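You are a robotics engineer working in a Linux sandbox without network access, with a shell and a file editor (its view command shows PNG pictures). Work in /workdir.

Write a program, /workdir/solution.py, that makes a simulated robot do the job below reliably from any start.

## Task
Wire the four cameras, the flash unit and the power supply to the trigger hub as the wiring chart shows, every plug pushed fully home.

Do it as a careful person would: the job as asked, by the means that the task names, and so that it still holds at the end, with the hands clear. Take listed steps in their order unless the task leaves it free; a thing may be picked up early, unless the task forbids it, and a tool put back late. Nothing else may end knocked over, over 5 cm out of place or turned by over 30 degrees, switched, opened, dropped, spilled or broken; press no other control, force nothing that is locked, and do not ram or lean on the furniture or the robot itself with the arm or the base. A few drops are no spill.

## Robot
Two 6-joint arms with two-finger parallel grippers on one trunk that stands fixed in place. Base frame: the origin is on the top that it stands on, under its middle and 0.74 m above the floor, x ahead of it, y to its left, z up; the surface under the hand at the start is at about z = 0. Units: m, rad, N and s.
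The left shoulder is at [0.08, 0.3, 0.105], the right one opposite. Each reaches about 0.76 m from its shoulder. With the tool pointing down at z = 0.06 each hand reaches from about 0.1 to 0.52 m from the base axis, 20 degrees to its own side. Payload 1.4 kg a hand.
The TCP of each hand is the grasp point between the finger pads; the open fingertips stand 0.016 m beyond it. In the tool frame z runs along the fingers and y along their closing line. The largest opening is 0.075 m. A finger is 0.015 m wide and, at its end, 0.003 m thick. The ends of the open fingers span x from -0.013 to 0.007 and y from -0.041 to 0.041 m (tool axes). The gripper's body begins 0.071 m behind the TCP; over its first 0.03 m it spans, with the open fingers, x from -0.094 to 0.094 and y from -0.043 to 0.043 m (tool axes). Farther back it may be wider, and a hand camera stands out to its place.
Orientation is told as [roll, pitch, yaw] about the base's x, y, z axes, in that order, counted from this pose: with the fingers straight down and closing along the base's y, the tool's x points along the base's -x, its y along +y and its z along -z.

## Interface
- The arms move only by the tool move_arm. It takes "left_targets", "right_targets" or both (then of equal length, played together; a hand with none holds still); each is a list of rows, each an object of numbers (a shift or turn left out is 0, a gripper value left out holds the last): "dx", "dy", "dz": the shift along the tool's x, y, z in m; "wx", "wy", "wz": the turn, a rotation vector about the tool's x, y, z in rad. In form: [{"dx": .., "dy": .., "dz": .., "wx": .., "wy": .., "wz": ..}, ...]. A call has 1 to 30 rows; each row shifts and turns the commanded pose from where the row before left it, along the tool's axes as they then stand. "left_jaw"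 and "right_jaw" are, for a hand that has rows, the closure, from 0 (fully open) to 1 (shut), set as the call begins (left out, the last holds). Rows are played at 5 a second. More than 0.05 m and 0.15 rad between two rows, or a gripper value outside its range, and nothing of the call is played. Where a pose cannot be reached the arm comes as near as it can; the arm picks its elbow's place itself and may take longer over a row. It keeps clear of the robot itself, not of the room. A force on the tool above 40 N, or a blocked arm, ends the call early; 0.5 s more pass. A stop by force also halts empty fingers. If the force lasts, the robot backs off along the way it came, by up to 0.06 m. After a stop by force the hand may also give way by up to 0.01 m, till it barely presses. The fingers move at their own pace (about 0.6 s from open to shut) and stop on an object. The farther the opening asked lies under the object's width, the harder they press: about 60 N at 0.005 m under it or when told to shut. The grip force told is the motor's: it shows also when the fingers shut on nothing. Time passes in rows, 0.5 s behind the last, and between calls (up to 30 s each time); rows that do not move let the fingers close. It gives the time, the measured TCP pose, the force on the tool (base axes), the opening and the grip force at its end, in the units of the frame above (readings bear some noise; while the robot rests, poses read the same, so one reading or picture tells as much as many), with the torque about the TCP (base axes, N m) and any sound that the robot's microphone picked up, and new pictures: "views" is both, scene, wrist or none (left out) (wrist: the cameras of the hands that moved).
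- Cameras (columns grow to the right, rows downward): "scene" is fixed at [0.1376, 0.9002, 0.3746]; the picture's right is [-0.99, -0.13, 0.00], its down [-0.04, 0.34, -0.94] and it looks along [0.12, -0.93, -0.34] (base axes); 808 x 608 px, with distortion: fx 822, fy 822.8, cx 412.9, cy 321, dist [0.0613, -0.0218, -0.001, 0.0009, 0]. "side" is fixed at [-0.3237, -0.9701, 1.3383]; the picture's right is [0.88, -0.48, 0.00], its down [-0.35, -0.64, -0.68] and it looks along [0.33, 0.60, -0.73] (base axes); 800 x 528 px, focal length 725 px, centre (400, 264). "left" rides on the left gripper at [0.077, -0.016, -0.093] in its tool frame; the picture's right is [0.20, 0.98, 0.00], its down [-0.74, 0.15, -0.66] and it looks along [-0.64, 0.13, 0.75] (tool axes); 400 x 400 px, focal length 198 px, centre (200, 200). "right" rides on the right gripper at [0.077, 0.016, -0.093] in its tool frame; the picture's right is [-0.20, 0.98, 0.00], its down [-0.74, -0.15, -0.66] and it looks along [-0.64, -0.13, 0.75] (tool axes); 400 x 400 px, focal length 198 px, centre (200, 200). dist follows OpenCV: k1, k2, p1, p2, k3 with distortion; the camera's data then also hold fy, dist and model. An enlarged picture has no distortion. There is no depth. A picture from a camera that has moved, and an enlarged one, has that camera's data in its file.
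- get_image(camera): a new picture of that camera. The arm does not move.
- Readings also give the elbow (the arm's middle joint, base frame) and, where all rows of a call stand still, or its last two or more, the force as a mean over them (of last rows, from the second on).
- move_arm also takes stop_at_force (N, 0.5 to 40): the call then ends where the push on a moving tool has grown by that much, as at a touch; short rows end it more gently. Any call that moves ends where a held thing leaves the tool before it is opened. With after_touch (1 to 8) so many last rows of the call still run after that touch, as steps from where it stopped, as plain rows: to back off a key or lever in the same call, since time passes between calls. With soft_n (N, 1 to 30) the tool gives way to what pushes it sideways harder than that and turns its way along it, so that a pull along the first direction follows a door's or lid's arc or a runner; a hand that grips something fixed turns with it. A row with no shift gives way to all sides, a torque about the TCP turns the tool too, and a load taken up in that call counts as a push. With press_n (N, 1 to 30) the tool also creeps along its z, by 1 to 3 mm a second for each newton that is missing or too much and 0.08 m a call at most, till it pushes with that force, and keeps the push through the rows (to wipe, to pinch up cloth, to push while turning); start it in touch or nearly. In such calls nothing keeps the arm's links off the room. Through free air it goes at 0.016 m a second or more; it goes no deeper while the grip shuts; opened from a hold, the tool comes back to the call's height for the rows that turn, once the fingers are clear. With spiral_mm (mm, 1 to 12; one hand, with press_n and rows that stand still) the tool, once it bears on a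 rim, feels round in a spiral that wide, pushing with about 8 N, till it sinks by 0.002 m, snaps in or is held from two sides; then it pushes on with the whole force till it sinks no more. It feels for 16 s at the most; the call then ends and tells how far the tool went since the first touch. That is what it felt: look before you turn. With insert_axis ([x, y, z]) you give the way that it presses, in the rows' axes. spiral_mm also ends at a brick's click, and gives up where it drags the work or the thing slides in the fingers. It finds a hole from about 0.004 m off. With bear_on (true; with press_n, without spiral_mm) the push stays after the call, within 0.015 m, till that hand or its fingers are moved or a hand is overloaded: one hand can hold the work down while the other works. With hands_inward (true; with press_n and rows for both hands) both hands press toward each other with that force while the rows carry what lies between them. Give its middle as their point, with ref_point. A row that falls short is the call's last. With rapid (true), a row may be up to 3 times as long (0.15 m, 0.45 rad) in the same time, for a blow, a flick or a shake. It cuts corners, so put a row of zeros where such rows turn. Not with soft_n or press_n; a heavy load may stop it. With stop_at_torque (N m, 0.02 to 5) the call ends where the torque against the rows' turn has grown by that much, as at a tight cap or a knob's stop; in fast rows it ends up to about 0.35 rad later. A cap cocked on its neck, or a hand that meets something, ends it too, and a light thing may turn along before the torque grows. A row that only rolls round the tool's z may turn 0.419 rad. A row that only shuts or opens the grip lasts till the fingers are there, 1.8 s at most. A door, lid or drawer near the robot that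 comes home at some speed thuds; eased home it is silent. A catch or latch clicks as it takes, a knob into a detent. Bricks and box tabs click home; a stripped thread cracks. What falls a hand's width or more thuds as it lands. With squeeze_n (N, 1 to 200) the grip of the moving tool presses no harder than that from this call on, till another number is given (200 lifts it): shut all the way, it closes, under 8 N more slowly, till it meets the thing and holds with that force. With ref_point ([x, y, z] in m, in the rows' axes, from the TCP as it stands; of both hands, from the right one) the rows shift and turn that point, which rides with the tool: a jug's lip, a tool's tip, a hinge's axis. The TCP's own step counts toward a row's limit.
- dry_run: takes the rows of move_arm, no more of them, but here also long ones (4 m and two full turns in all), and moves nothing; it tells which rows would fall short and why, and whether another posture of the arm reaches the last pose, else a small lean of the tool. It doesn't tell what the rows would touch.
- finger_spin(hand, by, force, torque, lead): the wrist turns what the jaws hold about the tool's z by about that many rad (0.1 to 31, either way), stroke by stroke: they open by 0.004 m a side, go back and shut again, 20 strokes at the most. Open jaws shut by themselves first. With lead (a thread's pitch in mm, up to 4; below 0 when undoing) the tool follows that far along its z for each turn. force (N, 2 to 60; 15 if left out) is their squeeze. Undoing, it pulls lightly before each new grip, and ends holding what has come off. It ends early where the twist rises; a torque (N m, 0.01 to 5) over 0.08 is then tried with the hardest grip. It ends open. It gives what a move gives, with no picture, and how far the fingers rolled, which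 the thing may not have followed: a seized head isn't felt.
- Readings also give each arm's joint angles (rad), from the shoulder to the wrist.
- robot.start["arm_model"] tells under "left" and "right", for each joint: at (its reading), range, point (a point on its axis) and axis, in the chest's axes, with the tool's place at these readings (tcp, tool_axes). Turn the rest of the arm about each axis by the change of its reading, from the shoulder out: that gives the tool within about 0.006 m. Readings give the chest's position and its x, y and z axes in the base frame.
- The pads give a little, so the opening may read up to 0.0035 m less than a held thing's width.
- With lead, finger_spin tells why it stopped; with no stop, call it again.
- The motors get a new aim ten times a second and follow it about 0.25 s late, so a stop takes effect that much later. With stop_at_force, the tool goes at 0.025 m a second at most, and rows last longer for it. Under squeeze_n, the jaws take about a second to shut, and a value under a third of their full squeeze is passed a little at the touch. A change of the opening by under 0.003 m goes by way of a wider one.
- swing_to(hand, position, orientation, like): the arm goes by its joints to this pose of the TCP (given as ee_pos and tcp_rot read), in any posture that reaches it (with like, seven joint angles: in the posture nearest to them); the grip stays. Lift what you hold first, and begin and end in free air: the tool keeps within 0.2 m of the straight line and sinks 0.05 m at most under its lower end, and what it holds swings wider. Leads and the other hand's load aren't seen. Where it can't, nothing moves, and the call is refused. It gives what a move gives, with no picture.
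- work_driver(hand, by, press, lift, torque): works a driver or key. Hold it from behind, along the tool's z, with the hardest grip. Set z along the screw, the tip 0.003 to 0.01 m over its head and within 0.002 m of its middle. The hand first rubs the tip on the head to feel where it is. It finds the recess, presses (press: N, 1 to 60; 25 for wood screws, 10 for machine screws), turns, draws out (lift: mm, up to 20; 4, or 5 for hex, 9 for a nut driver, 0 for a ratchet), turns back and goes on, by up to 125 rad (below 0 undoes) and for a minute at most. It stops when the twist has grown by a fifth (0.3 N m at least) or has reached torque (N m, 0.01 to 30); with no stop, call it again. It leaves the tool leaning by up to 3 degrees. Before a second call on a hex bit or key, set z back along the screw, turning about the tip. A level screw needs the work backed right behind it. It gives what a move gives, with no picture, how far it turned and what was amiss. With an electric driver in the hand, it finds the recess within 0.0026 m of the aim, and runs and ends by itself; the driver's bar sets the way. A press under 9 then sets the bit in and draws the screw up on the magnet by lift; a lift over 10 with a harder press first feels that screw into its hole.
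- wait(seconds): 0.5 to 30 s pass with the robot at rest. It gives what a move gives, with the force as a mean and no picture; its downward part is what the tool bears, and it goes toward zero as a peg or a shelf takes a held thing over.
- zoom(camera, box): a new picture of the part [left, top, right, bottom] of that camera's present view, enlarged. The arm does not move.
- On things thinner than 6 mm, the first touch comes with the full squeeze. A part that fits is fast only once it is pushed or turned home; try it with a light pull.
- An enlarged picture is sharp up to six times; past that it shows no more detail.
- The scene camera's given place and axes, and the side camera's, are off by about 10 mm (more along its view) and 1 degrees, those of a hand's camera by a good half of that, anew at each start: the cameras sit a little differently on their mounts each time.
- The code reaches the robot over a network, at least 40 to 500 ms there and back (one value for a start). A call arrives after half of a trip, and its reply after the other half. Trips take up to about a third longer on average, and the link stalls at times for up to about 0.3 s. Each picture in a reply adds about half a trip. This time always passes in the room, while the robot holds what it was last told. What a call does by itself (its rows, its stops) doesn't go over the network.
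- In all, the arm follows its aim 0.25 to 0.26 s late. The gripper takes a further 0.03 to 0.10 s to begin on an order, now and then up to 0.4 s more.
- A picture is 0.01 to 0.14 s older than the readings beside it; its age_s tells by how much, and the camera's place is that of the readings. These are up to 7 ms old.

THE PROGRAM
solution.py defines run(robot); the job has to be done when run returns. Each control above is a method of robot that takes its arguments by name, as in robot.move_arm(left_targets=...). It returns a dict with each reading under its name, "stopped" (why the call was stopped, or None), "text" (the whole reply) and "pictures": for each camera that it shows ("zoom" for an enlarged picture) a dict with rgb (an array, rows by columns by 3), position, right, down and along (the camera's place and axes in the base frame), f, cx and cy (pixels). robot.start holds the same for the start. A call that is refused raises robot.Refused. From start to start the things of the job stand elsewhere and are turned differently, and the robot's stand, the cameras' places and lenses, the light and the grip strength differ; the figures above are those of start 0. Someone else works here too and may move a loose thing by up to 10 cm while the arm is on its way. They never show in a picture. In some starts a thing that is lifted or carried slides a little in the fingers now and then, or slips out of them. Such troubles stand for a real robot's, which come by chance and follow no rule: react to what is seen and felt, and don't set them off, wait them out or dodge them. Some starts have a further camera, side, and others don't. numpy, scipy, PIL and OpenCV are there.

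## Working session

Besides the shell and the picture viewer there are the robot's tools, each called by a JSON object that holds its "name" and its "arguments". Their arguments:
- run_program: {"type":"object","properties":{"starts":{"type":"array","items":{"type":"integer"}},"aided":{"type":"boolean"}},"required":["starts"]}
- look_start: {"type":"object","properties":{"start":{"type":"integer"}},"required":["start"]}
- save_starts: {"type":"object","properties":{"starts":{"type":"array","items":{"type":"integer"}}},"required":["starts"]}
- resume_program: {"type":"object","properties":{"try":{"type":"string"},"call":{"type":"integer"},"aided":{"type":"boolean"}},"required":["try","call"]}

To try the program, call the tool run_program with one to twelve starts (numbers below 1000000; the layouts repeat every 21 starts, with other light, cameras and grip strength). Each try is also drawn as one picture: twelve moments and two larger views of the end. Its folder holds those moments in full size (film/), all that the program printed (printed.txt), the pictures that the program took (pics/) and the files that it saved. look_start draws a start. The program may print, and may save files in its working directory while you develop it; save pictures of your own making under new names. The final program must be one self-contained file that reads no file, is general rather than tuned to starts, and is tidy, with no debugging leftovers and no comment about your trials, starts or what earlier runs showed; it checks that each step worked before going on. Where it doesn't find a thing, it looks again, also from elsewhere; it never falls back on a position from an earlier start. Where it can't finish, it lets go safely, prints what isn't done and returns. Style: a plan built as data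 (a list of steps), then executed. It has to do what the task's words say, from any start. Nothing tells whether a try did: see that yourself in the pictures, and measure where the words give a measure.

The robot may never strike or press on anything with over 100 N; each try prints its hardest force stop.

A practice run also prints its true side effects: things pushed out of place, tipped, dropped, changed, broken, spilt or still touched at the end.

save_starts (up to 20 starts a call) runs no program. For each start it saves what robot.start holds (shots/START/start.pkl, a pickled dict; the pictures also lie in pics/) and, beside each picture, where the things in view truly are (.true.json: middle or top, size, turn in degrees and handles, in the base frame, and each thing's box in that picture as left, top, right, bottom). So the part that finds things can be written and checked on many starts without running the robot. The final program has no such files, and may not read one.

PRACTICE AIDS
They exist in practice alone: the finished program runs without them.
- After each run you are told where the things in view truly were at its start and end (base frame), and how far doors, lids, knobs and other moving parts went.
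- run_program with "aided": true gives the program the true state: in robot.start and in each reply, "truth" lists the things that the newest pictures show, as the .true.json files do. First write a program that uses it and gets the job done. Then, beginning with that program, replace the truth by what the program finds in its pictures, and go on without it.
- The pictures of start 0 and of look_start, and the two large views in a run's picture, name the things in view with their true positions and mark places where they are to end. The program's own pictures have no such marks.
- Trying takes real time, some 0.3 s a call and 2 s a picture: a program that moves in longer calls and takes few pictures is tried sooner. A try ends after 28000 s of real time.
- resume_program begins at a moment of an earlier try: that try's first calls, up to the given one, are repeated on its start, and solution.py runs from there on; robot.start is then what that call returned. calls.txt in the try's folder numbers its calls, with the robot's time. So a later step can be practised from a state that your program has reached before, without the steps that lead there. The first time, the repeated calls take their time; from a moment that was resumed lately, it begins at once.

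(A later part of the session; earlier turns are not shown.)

View /workdir/runs/029_start12/film.png

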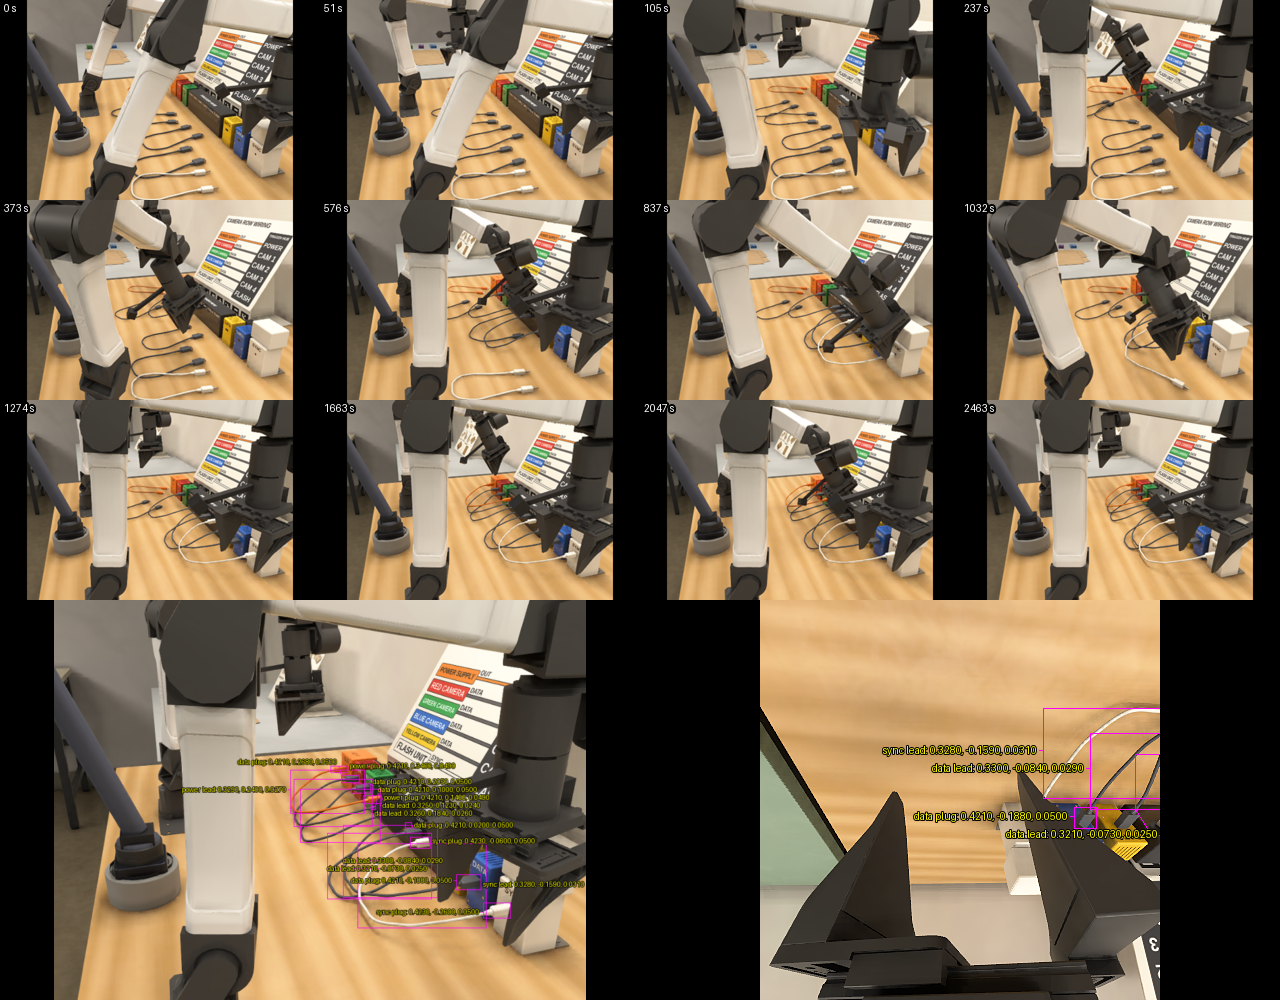

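```bash
cd /workdir && wc -l src/*.py && cat src/a_geometry.py src/b_hand.py
```

```text
  215 src/a_geometry.py
  145 src/b_hand.py
  156 src/c_calib.py
  179 src/d_row.py
  148 src/e_table.py
   97 src/f_plug.py
  282 src/g_work.py
  416 src/h_job.py
 1638 total
"""Wire the cameras, the flash unit and the power supply to the trigger hub.

The hands' cameras are first calibrated against what they see. From then on all poses are given
in the row's frame: x into the devices' front faces, y to the left from the hub's middle, z up
from the table.
"""
import itertools
from dataclasses import dataclass

import cv2
import numpy as np
from numpy.lib.stride_tricks import sliding_window_view
from scipy import ndimage
from scipy.spatial.transform import Rotation

MM = 0.001
AHEAD, LEFT, UP = np.eye(3)
FINGERS_DOWN = np.diag([-1.0, 1.0, -1.0])


class Trouble(Exception):
    """A step did not go as planned."""


# ---------------------------------------------------------------- geometry

def turn(vector):
    return cv2.Rodrigues(np.asarray(vector, float).reshape(3, 1))[0]


def turn_vector(matrix):
    return Rotation.from_matrix(matrix[:3, :3]).as_rotvec()


def frame(position=(0, 0, 0), rotation=np.eye(3)):
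    pose = np.eye(4)
    pose[:3, :3], pose[:3, 3] = rotation, position
    return pose


def nudge(step):
    """The frame of a shift and a rotation vector, given as six numbers."""
    return frame(step[:3], turn(step[3:]))


def inverse(pose):
    return frame(-pose[:3, :3].T @ pose[:3, 3], pose[:3, :3].T)


def apply(pose, points):
    return np.asarray(points) @ pose[:3, :3].T + pose[:3, 3]


def shifted(pose, shift):
    return frame(pose[:3, 3] + shift, pose[:3, :3])


def difference(goal, pose):
    """Shift and rotation vector that take pose to goal."""
    return np.r_[goal[:3, 3] - pose[:3, 3], turn_vector(goal[:3, :3] @ pose[:3, :3].T)]


def tool_pose(position, roll_pitch_yaw):
    return frame(position, Rotation.from_euler("xyz", roll_pitch_yaw).as_matrix() @ FINGERS_DOWN)


def picture_pose(picture):
    axes = np.array([picture["right"], picture["down"], picture["along"]]).T
    return frame(picture["position"], Rotation.from_matrix(axes).as_matrix())


def unit(vectors):
    return vectors / np.maximum(np.linalg.norm(vectors, axis=-1, keepdims=True), 1e-12)


def wrap(angle):
    return (angle + np.pi) % (2 * np.pi) - np.pi


def heading(pose):
    return np.arctan2(pose[1, 0], pose[0, 0])


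def level(pose):
    return frame(pose[:3, 3], turn(heading(pose) * UP))


def grid(origin, down, across):
    """Points origin + d + a, with a row for each d in down and a column for each a in across."""
    return origin + np.asarray(down)[:, None] + np.asarray(across)[None]


def peak(values):
    return np.unravel_index(np.argmax(values), values.shape)


# ---------------------------------------------------------------- an arm's model

SAG = np.array([0.0, 3.3, 0.9, 6.7, 10.9, 7.6]) * 1e-3  # rad a link yields for each N m
HAND_WEIGHT, HAND_CENTRE = 10.0, np.array([0.01, 0.0, -0.12])


class Chain:
    """An arm's joints, and what calibration has found out about them and the hand's camera."""

    def __init__(self, start, name):
        model = start["arm_model"][name]
        chest = frame(start["chest position"], np.array(start["chest axes"]).T)
        self.moving = [i for i, (low, high) in enumerate(model["range"]) if high > low]
        self.home = np.array(model["at"])[self.moving]
        self.limits = np.array(model["range"])[self.moving]
        self.points = apply(chest, np.array(model["point"])[self.moving])
        self.axes = unit(np.array(model["axis"])[self.moving] @ chest[:3, :3].T)
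        self.twists = np.zeros((6, 4, 4))
        self.twists[:, :3, :3] = np.cross(np.eye(3), self.axes[:, None])
        self.twists[:, :3, 3] = np.cross(self.points, self.axes)
        tool_axes = Rotation.from_matrix(np.array(model["tool_axes"]).T).as_matrix()
        self.tool = chest @ frame(model["tcp"], tool_axes)
        self.lens = (inverse(tool_pose(start[name + "_ee_pos"], start[name + "_tcp_rot"]))
                     @ picture_pose(start["pictures"][name]))
        self.world = np.eye(4)
        self.errors = np.zeros(15)  # joint offsets, the camera's shift and turn, the arm's shift

    @property
    def mount(self):
        """The camera's frame in the tool's."""
        return self.lens @ nudge(self.errors[6:12])

    @property
    def base(self):
        return self.world @ frame(self.errors[12:])

    def forward(self, angles):
        """The tool's pose as the robot would read it, and its Jacobian; also for many postures."""
        turned = (angles - self.home)[..., None, None]
        steps = (np.eye(4) + np.sin(turned) * self.twists
                 + (1 - np.cos(turned)) * (self.twists @ self.twists))
        for joint in range(1, 6):
            steps[..., joint, :, :] = steps[..., joint - 1, :, :] @ steps[..., joint, :, :]
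        pose = steps[..., 5, :, :] @ self.tool
        axes = (steps[..., :3, :3] @ self.axes[..., None])[..., 0]
        points = (steps[..., :3, :3] @ self.points[..., None])[..., 0] + steps[..., :3, 3]
        columns = np.concatenate([np.cross(axes, pose[..., None, :3, 3] - points), axes], axis=-1)
        return pose, np.swapaxes(columns, -1, -2)

    def solve(self, goal, angles):
        """Joint angles for a pose as it would be read, starting from the given ones."""
        for _ in range(30):
            pose, jacobian = self.forward(angles)
            error = difference(goal, pose)
            if np.abs(error).max() < 1e-6:
                break
            step = np.linalg.solve(jacobian.T @ jacobian + 1e-6 * np.eye(6), jacobian.T @ error)
            angles = angles + step * min(1.0, 0.3 / np.abs(step).max())
        return angles

    def margin(self, angles):
        """How far the nearest joint is from an end of its range."""
        return min((angles - self.limits[:, 0]).min(), (self.limits[:, 1] - angles).min())

    def torques(self, angles, force, point):
        """The joint torques of a force that acts at a point of the tool."""
        pose, jacobian = self.forward(angles)
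        moment = np.cross(pose[..., :3, :3] @ point, force)
        wrench = np.concatenate(np.broadcast_arrays(force, moment), axis=-1)
        return np.sum(jacobian * wrench[..., None], axis=-2)

    def bend(self, angles):
        """By how much the links stand off the joints' readings."""
        return self.errors[:6] + SAG * self.torques(angles, -HAND_WEIGHT * UP, HAND_CENTRE)

    def true_pose(self, angles):
        return self.base @ self.forward(angles + self.bend(angles))[0]

    def true_angles(self, goal, angles):
        """The joint readings, near the given ones, at which the tool truly stands at goal."""
        links = self.solve(inverse(self.base) @ goal, angles + self.errors[:6])
        return links - self.bend(links - self.bend(links))


class View:
    """A picture of a hand's camera, with the arm's state when it was taken."""

    def __init__(self, picture, chain, angles):
        self.rgb = np.ascontiguousarray(picture["rgb"])
        self.focal = picture["f"]
        self.centre = np.array([picture["cx"], picture["cy"]]) - 0.5
        self.chain, self.angles = chain, angles
        self.free = np.ones(self.rgb.shape[:2], np.float32)  # 0 where the gripper is in the way
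        self.locate()

    def locate(self):
        self.tool = self.chain.true_pose(self.angles)
        self.pose = self.tool @ self.chain.mount
        self.eye = self.pose[:3, 3]

    def pixels(self, local):
        """Where points given in the camera's axes show."""
        return local[..., :2] / np.maximum(local[..., 2:], 1e-3) * self.focal + self.centre

    def project(self, points):
        return self.pixels(apply(inverse(self.pose), points))

    def directions(self, pixels):
        """Unit rays through pixels, in the camera's axes."""
        flat = (np.asarray(pixels, float) - self.centre) / self.focal
        return unit(np.concatenate([flat, np.ones_like(flat[..., :1])], axis=-1))

    def unwarp(self, points):
        """The colours at a grid of points in space, and where they can be seen."""
        pixels = self.project(points).astype(np.float32)
        return (cv2.remap(self.rgb, pixels, None, cv2.INTER_LINEAR).astype(np.float32),
                cv2.remap(self.free, pixels, None, cv2.INTER_LINEAR) > 0.99)


# ---------------------------------------------------------------- moving a hand

ROW_KEYS = ("dx", "dy", "dz", "wx", "wy", "wz")
FULL_OPENING = 0.075
JOINT_STIFFNESS = np.array([80.0, 80.0, 80.0, 10.0, 10.0, 10.0])  # N m / rad
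SHIVERS = np.array(list(itertools.product((1, -1), repeat=6))) * (0.013, 0.027, 0.025, 0.025, 0.023, 0.014)
FADING = np.linspace(1, 0.25, 12)
SNAG = 6.5 * MM  # more than a free arm misses its aim by


class Hand:
    """One arm, commanded in true poses."""

    def __init__(self, robot, name):
        self.robot, self.name = robot, name
        self.side = 1 if name == "left" else -1
        self.chain = Chain(robot.start, name)
        self.read(robot.start)
        self.aim = self.angles
        self.snapped = False

    def read(self, reply):
        reading = tool_pose(reply[self.name + "_ee_pos"], reply[self.name + "_tcp_rot"])
        rough = np.array(reply[self.name + "_joint angles"])[self.chain.moving]
        self.angles = self.chain.solve(reading, rough)
        self.force = np.array(reply[self.name + "_wrist_force"])
        self.opening = reply[self.name + "_grip_width"]

    @property
    def pose(self):
        return self.chain.true_pose(self.angles)

    def angles_at(self, goal):
        return self.chain.true_angles(goal, self.angles)

    def route(self, goals, step=0.035, angles=None):
        """Joint angles along straight lines through the goals, or None if they are out of reach."""
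        angles = self.aim if angles is None else angles
        here, way = self.chain.true_pose(angles), []
        for goal in goals:
            change = difference(goal, here)
            count = int(max(np.linalg.norm(change[:3]) / step, np.linalg.norm(change[3:]) / 0.12)) + 1
            for part in np.arange(1, count + 1) / count:
                pose = frame(here[:3, 3] + part * change[:3], turn(part * change[3:]) @ here[:3, :3])
                angles = self.chain.true_angles(pose, angles)
                missed = np.abs(difference(pose, self.chain.true_pose(angles))).max() > 3e-4
                if missed or self.chain.margin(angles) < 0.02:
                    return None
                way.append(angles)
            here = goal
        return way

    def rows(self, way):
        poses = self.chain.forward(np.array([self.aim, *way]))[0]
        steps = [inverse(a) @ b for a, b in zip(poses, poses[1:])]
        return [dict(zip(ROW_KEYS, map(float, [*step[:3, 3], *turn_vector(step)]))) for step in steps]

    def can_reach(self, goals):
        way = self.route(goals, step=0.06)
        if way is None:
            return False
        way = way[::-(len(way) // 30 + 1)][::-1]
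        reply = self.robot.dry_run(**{self.name + "_targets": self.rows(way)})
        return "fall short" not in reply["text"]

    def play(self, way, opening=None):
        """Send joint angles as rows."""
        options = {} if opening is None else {self.name + "_jaw": 1 - opening / FULL_OPENING}
        for first in range(0, len(way), 30):
            part = way[first:first + 30]
            reply = self.robot.move_arm(**{self.name + "_targets": self.rows(part)}, **options)
            self.read(reply)
            self.snapped |= "snap" in reply["text"]
            self.aim = part[-1]
            if reply["stopped"] or "out of reach" in reply["text"]:
                self.aim = self.angles
                raise Trouble(f"the {self.name} arm stopped: {reply['stopped'] or 'out of reach'}")

    def plan(self, goals, step=0.035):
        way = self.route(goals, step)
        if way is None:
            raise Trouble(f"a pose is out of the {self.name} arm's reach")
        return way

    def move(self, *goals, step=0.035, opening=None):
        self.play(self.plan(goals, step), opening)

    def shiver(self, way, point=np.zeros(3), fading=FADING):
        """The way with a shiver of the joints, which frees them from friction and fades at its end.

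        The joints swing so that a given point of the tool stays nearly still.
        """
        moves = SHIVERS @ self.chain.torques(way[-1], np.eye(3), point).T
        swing = SHIVERS[np.linalg.norm(moves, axis=1).argmin()]
        centres = list(way[:-1]) + [way[-1]] * len(fading)
        sizes = np.r_[np.full(len(way) - 1, fading[0]), fading]
        return [centre + swing * size * (-1) ** i for i, (centre, size) in enumerate(zip(centres, sizes))] + way[-1:]

    def settle(self, *goals, step=0.035, opening=None, laden=False):
        """Move through the goals and come to rest at the last one, in free air.

        What the arm then misses its aim by is made up for in the moves that follow,
        unless it is so much that the thing in the hand must be caught somewhere.
        """
        for _ in range(3):
            way = self.plan(goals, step)
            self.play(way + self.shiver(way[-1:]), opening)
            off = np.linalg.norm(self.chain.true_pose(self.aim)[:3, 3] - self.pose[:3, 3])
            if off > 0.003: say('      lag', round(off * 1000, 1), laden, self.force)  #DBG
            if laden and off > SNAG:
                raise Trouble("the lead is caught")
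            self.aim = self.aim + np.clip(off / 0.003, 0.35, 0.9) * (self.angles - self.aim)
            if off < SNAG:
                break
            goals = goals[-1:]

    def ramp(self, aim, hold=2):
        count = int(np.abs(aim - self.aim).max() / 0.05) + 1
        self.play(list(np.linspace(self.aim, aim, count + 1)[1:]) + [aim] * hold)

    def grip(self, opening):
        self.play([self.aim] * 7, opening)

    def lean(self, force, point):
        """The change of aim with which the soft joints put a force on a point of the tool."""
        force = self.chain.base[:3, :3].T @ force
        return self.chain.torques(self.angles + self.chain.errors[:6], force, point) / JOINT_STIFFNESS

    def view(self, box=None):
        """A picture of the hand's camera, or an enlarged part of it."""
        if box is None:
            picture = self.robot.get_image(camera=self.name)["pictures"][self.name]
        else:
            picture = self.robot.zoom(camera=self.name, box=[int(v) for v in box])["pictures"]["zoom"]
        return View(picture, self.chain, self.angles)

    def close_up(self, point, half):
        """An enlarged picture of a point's surroundings."""
        lens = self.robot.start["pictures"][self.name]
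        local = apply(inverse(self.pose @ self.chain.mount), point)
        middle = np.round(local[:2] / local[2] * lens["f"] + (lens["cx"], lens["cy"]))
        middle = np.clip(middle, half, len(lens["rgb"]) - half)
        return self.view([*(middle - half), *(middle + half)])
```

```bash
cd /workdir && cat src/g_work.py
```

```text
# ---------------------------------------------------------------- handling a plug

TRAVEL_HEIGHT, CARRY_HEIGHT, AISLE = 0.11, 0.085, -0.05
HOVER = 0.07 * UP  # from a grasp to where the hand looks at the plug
FINGER_ROOM = 12 * MM  # by how much the fingers open wider than a plug
LIGHT_PUSH = 4
FLEX = 0.28 * MM  # what the arm yields for each newton of push, unseen by its readings
SEARCH = [(0, 0), (0, 0), (0, -1.5), (0, 1.5), (1.5, 0), (-1.5, 0), (0, 0), (1.6, 1.6), (-1.6, -1.6),
          (-1.6, 1.6), (1.6, -1.6), (0, 3), (0, -3), (3, 0), (-3, 0)]  # mm left and up
FIXTURES = [((0, ROW_ENDS[0], -1), (0.09, ROW_ENDS[1], 0.085)),
            ((-0.002, ROW_ENDS[0], -1), (0.09, FLASH.y + 0.035, 0.13)),
            ((CHART_DEPTH - 0.03, -0.26, -1), (0.3, 0.26, 0.4))]


@dataclass(frozen=True)
class Grasp:
    """A way to hold a plug. The fingers lean forward, which keeps them off the devices."""
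    pitch: float
    back: float  # how far behind the body's front the fingers' near corners take hold
    yaw: float = 0.0

    def tool(self, kind):
        """The tool's frame in the plug's."""
        corner = (-self.back, 0, -kind.height / 2 + 1.2 * MM)
        return tool_pose(corner, (0, self.pitch, self.yaw)) @ frame(-FINGERTIP)


PLUGGING_GRASPS = [Grasp(-0.5, 0.026), Grasp(-0.6, 0.026), Grasp(-0.44, 0.026)]
MOVING_GRASPS = [Grasp(-0.5, 0.026), Grasp(-0.25, 0.022), Grasp(0, 0.02), Grasp(0, 0.008, np.pi),
                 Grasp(-0.4, 0.003, np.pi), Grasp(-0.5, 0.05), Grasp(-0.5, 0.062), Grasp(-0.25, 0.062)]


def clearance(tool, opening, filled):
    """How far the gripper stays from the devices and the plugs that are in."""
    sections = finger_sections(opening)
    fingers = np.linspace(sections[:, :-1], sections[:, 1:], 8).reshape(-1, 3)
    body = list(itertools.product(np.linspace(-0.094, 0.094, 9), np.linspace(-0.043, 0.043, 5), [-0.071]))
    points = apply(tool, np.r_[fingers, body])
    boxes = FIXTURES + [(s.place - (0.045, 0.009, 0.007), s.place + (0, 0.009, 0.007)) for s in filled]
    return min(np.maximum(low - points, points - high).max(axis=1).min() for low, high in boxes)


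def room_to_take(kind, pose, filled, grasp=PLUGGING_GRASPS[0]):
    return clearance(pose @ grasp.tool(kind), kind.width + FINGER_ROOM, filled)


def above(pose, height):
    return shifted(pose, max(height - pose[2, 3], 0) * UP)


def path(start, goal, height):
    """Poses that lead up, along in front of the devices, and down to the goal."""
    ends = above(start, height), above(goal, height)
    aisle = [shifted(end, min(AISLE - end[0, 3], 0) * AHEAD) for end in ends]
    return [ends[0], *aisle, ends[1], goal]


@dataclass
class Seat:
    """How a plug and the hand stood when the plug had been pushed home."""
    worker: object
    tool: np.ndarray
    plug: np.ndarray
    fit: float = 0.0


class Worker:
    """A hand that takes plugs from the table and pushes them home."""

    def __init__(self, hand):
        self.hand = hand
        self.kind = None
        self.held = None  # the held plug's frame in the tool's
        self.depth = 0.0  # the x at which this hand has felt the devices' faces

    def look(self, pose, half=42):
        """An enlarged picture of a plug's surroundings."""
        return mask_fingers(self.hand.close_up(apply(pose, -BODY / 2 * AHEAD), half), self.hand.opening)

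    def hover(self, kind, tool):
        """Go, ready to close on a plug, to above this pose."""
        self.kind = kind
        self.hand.settle(*path(self.hand.pose, shifted(tool, HOVER), TRAVEL_HEIGHT), opening=kind.width + FINGER_ROOM)

    # ------------------------------------------------------------ taking

    def find(self, plug, grasp):
        """Look from close above for a loose plug. Gives its pose, or None."""
        self.hover(plug.kind, level(plug.pose) @ grasp.tool(plug.kind))
        return find_plug(self.look(plug.pose, 45), plug)

    def take(self, pose, grasp):
        """Close the fingers on the plug below the hand."""
        hand, tool = self.hand, grasp.tool(self.kind)

        def resting(pose):
            """The level pose that is as high as the plug where the fingers hold it."""
            rise = np.clip(-0.02 * pose[2, 0], self.kind.height / 2 - 0.0015 - pose[2, 3], 0.005)
            return shifted(level(pose), rise * UP)

        for _ in range(3):
            hand.settle(resting(pose) @ tool, step=0.02)
            view = self.look(pose)
            seen, fit = fit_plug([view], self.kind, pose, (0.002, 0.002, 0.0015, 0.1, 0.04, 0.06))
            pose = seen if fit > 0.3 else pose
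            off = (inverse(resting(pose)) @ hand.pose @ inverse(tool))[:3, 3]
            say('   down', off * 1000, 'z', round(pose[2, 3] * 1000, 1), round(fit, 2), hand.force); keep('down', view, self.kind, seen)  #DBG
            if np.linalg.norm(off) < 0.0025:
                break
        self.held = inverse(tool) @ frame(-off * (1, 0, 1))
        hand.grip(0)
        say('   closed', round(hand.opening * 1000, 1), hand.force)  #DBG
        if hand.opening > self.kind.width + 0.5 * MM:
            self.take_higher()
        if not 0.002 < hand.opening < self.kind.width + 0.5 * MM:
            raise Trouble("the fingers did not get hold of the plug alone")

    def take_higher(self):
        """Close the fingers again, over a cable that lies beside the plug."""
        hand = self.hand
        plug = hand.pose @ self.held
        hand.grip(hand.opening + 0.006)
        hand.settle(shifted(hand.pose, 0.005 * UP))
        self.held = inverse(hand.pose) @ plug
        hand.grip(0)
        say('   closed higher', round(hand.opening * 1000, 1), hand.force)  #DBG

    def holds(self, width):
        return abs(self.hand.opening - width + 1.2 * MM) < 1.3 * MM

    def measure_held(self, view=None):
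        """Find out how the plug sits in the fingers."""
        if not self.holds(self.kind.width):
            raise Trouble("the fingers do not hold the plug by its sides")
        view = view or self.look(self.hand.pose @ self.held)
        slides = [(0, 0, 0), (0.005, 0, 0), (-0.005, 0, 0), (0, 0.004, -0.2), (0, -0.004, 0.2)]
        fits = [fit_plug([view], self.kind, view.tool @ self.held @ nudge([x, 0, z, 0, tilt, 0]),
                         (0.002, 0.0004, 0.002, 0.015, 0.05, 0.01)) for x, z, tilt in slides]
        pose, fit = max(fits, key=lambda option: option[1] + 0.1 * (option is fits[0]))
        say('   held', show(inverse(view.tool @ self.held) @ pose), [round(f[1], 2) for f in fits]); keep('held', view, self.kind, pose)  #DBG
        self.held = inverse(view.tool) @ pose

    def carry(self, pose):
        """Bring the held plug to a pose."""
        self.hand.move(*path(self.hand.pose, pose @ inverse(self.held), CARRY_HEIGHT), step=0.025)

    def shift(self, pose):
        """Bring the held plug to a pose near by, just above the table."""
        goal = shifted(pose, 0.002 * UP) @ inverse(self.held)
        self.hand.move(shifted(self.hand.pose, 0.012 * UP), shifted(goal, 0.012 * UP), goal, step=0.012)

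    def lay_flat(self, first_side, filled):
        """Tip a plug that stands on its narrow side so far that it falls flat when it is let go."""
        plug = self.hand.pose @ self.held
        for side in (first_side, -first_side):
            goals = [shifted(plug, height * UP) @ frame(rotation=turn(roll * side * AHEAD)) @ inverse(self.held)
                     for height, roll in ((0.025, 0), (0.025, 0.8), (0.012, 0.8))]
            if clearance(goals[-1], 0.03, filled) > 0.002 and self.hand.can_reach(goals):
                self.hand.move(*goals, step=0.012)
                return True
        return False

    def let_go(self):
        """Open the fingers a little and draw them back."""
        hand, self.held = self.hand, None
        hand.grip(min(hand.opening + FINGER_ROOM, 0.035))
        hand.move(shifted(hand.pose, -0.03 * hand.pose[:3, 2]), step=0.02)

    # ------------------------------------------------------------ plugging in

    def tool_at(self, tip):
        """The tool's pose at which the held plug points straight at the row with its tip there."""
        return frame(tip - self.kind.tip * AHEAD) @ inverse(self.held)

    @property
    def tip(self):
        return apply(self.hand.pose @ self.held, self.kind.tip * AHEAD)

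    def check_hold(self, socket, view=None):
        self.measure_held(view)
        if clearance(frame(socket.place) @ inverse(self.held), self.hand.opening, ()) < 0.0005:
            raise Trouble("the plug sits too deep in the fingers")

    def sight(self, socket):
        """Look at a socket over the held plug. Gives the eye's place and the ray, 1 long in x."""
        hand, place = self.hand, socket.place + self.depth * AHEAD
        eye = (inverse(self.held) @ hand.chain.mount)[:3, 3] - self.kind.tip * AHEAD
        over = np.array([-0.010 - self.kind.tip, 0, 0.015]) - eye
        hand.settle(self.tool_at(place - eye - over * (0.012 - eye[0]) / over[0]), step=0.02, laden=True)
        view = self.look(hand.pose @ self.held @ frame(0.01 * AHEAD), 36)
        self.check_hold(socket, view)
        pitch = 0.1 * MM
        steps = np.arange(-140, 141) * pitch
        points = grid(socket.place, np.outer(steps, UP), np.outer(steps, LEFT))
        likeness, shown = socket_likeness(view, points, socket.kind, pitch)
        best = peak(likeness * np.exp(-np.sum((points - socket.place) ** 2, axis=2) / 0.009 ** 2))
        say('   socket', (points[best] - socket.place) * 1000, round(float(likeness[best]), 2), round(float(shown[best]), 2)); keep('socket', view, socket, points[best])  #DBG
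        ray = (points[best] if likeness[best] > 0.3 else socket.place) - view.eye
        return view.eye, ray / ray[0]

    def line_up(self, tip):
        for _ in range(3):
            self.hand.settle(self.tool_at(tip), step=0.005, laden=True)
            say('   line up', (self.tip - tip) * 1000)  #DBG
            if np.linalg.norm((self.tip - tip)[1:]) < 1.0 * MM:
                break

    def press(self, aim, force):
        """Give the plug a short push, from an aim at which it just touches. Tells how deep its tip then is."""
        newton = self.hand.lean(AHEAD, apply(self.held, self.kind.tip * AHEAD))
        rise = np.linspace(LIGHT_PUSH, force, int((force - LIGHT_PUSH) / 3) + 2)
        self.hand.play([aim + push * newton for push in (*rise, *rise[::-1])])
        say('     F', force, self.tip * 1000, self.hand.force, self.hand.snapped)  #DBG
        return self.tip[0] - LIGHT_PUSH * FLEX

    def push(self, place):
        """Push the plug at this place of the face. Tells whether it snapped home."""
        hand, point = self.hand, apply(self.held, self.kind.tip * AHEAD)
        self.line_up(place - 0.005 * AHEAD)
        newton = hand.lean(AHEAD, point)
        way = hand.plan([self.tool_at(place + 0.0015 * AHEAD)], step=0.0013)
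        hand.snapped = False
        hand.play(hand.shiver(way + [way[-1] + push * newton for push in np.linspace(0.5, 2.5, 5)], point))
        say('   touch', (self.tip - place) * 1000, hand.force, hand.snapped)  #DBG
        touched = self.press(way[-1], LIGHT_PUSH + 1)
        if self.press(way[-1], 13) < touched + 1.2 * MM and not hand.snapped:
            self.depth = touched
        else:
            for force in (18, 22, 26):
                if not hand.snapped:
                    self.press(way[-1], force)
        if hand.snapped:
            return True
        for pull in (0, 4, 8):
            hand.ramp(way[0] - pull * newton)
            if self.tip[0] < self.depth - 0.001:
                break
        return False

    def plug_in(self, socket):
        """Carry the held plug to its socket and push it home."""
        self.check_hold(socket)
        self.carry(frame(socket.place - (self.kind.tip + 0.03) * AHEAD))
        self.check_hold(socket)
        for number, (left, up) in enumerate(SEARCH):
            if number % 3 == 0:
                eye, ray = self.sight(socket)
            say('  try', number, left, up, 'depth', round(self.depth * 1000, 1))  #DBG
            if self.push(eye + ray * (self.depth - eye[0]) + (0, left * MM, up * MM)):
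                self.hand.ramp(self.hand.angles)
                say('  HOME', socket.name, 'after', number + 1)  #DBG
                return Seat(self, self.hand.pose, self.hand.pose @ self.held)
        raise Trouble(f"the plug did not go into {socket.name}")

    # ------------------------------------------------------------ checking

    def see_seat(self, kind, seat):
        """The pose of a plug in its socket, and how well that fits."""
        self.hover(kind, seat.tool)
        view, loose = self.look(seat.plug, 30), 0.0003 if seat.fit else 0.002
        pose, fit = fit_plug([view], kind, seat.plug, (0.002, 0.002, loose, 0.03, 0.05, 0.06))
        say('   seat', seat.plug[:3, 3] * 1000, show(inverse(seat.plug) @ pose), round(seat.fit, 2), round(fit, 2)); keep('seat', view, kind, pose)  #DBG
        return pose, fit

    def press_again(self, seat, out):
        """Push home a plug below the hand that has come out by so much. Tells whether it was still there."""
        hand = self.hand
        hand.settle(shifted(seat.tool, -out * AHEAD), step=0.02)
        self.held, hand.snapped = inverse(seat.tool) @ seat.plug, False
        hand.grip(0)
        if not self.holds(self.kind.width):
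            return False
        aim = hand.angles_at(seat.tool)
        for force in (12, 19):
            self.press(aim, force)
        hand.ramp(hand.angles)
        say('   PRESSED again', (hand.pose[:3, 3] - seat.tool[:3, 3]) * 1000, hand.snapped)  #DBG
        if hand.pose[0, 3] < seat.tool[0, 3] - 0.002:
            raise Trouble("the plug did not go home again")
        return True
```

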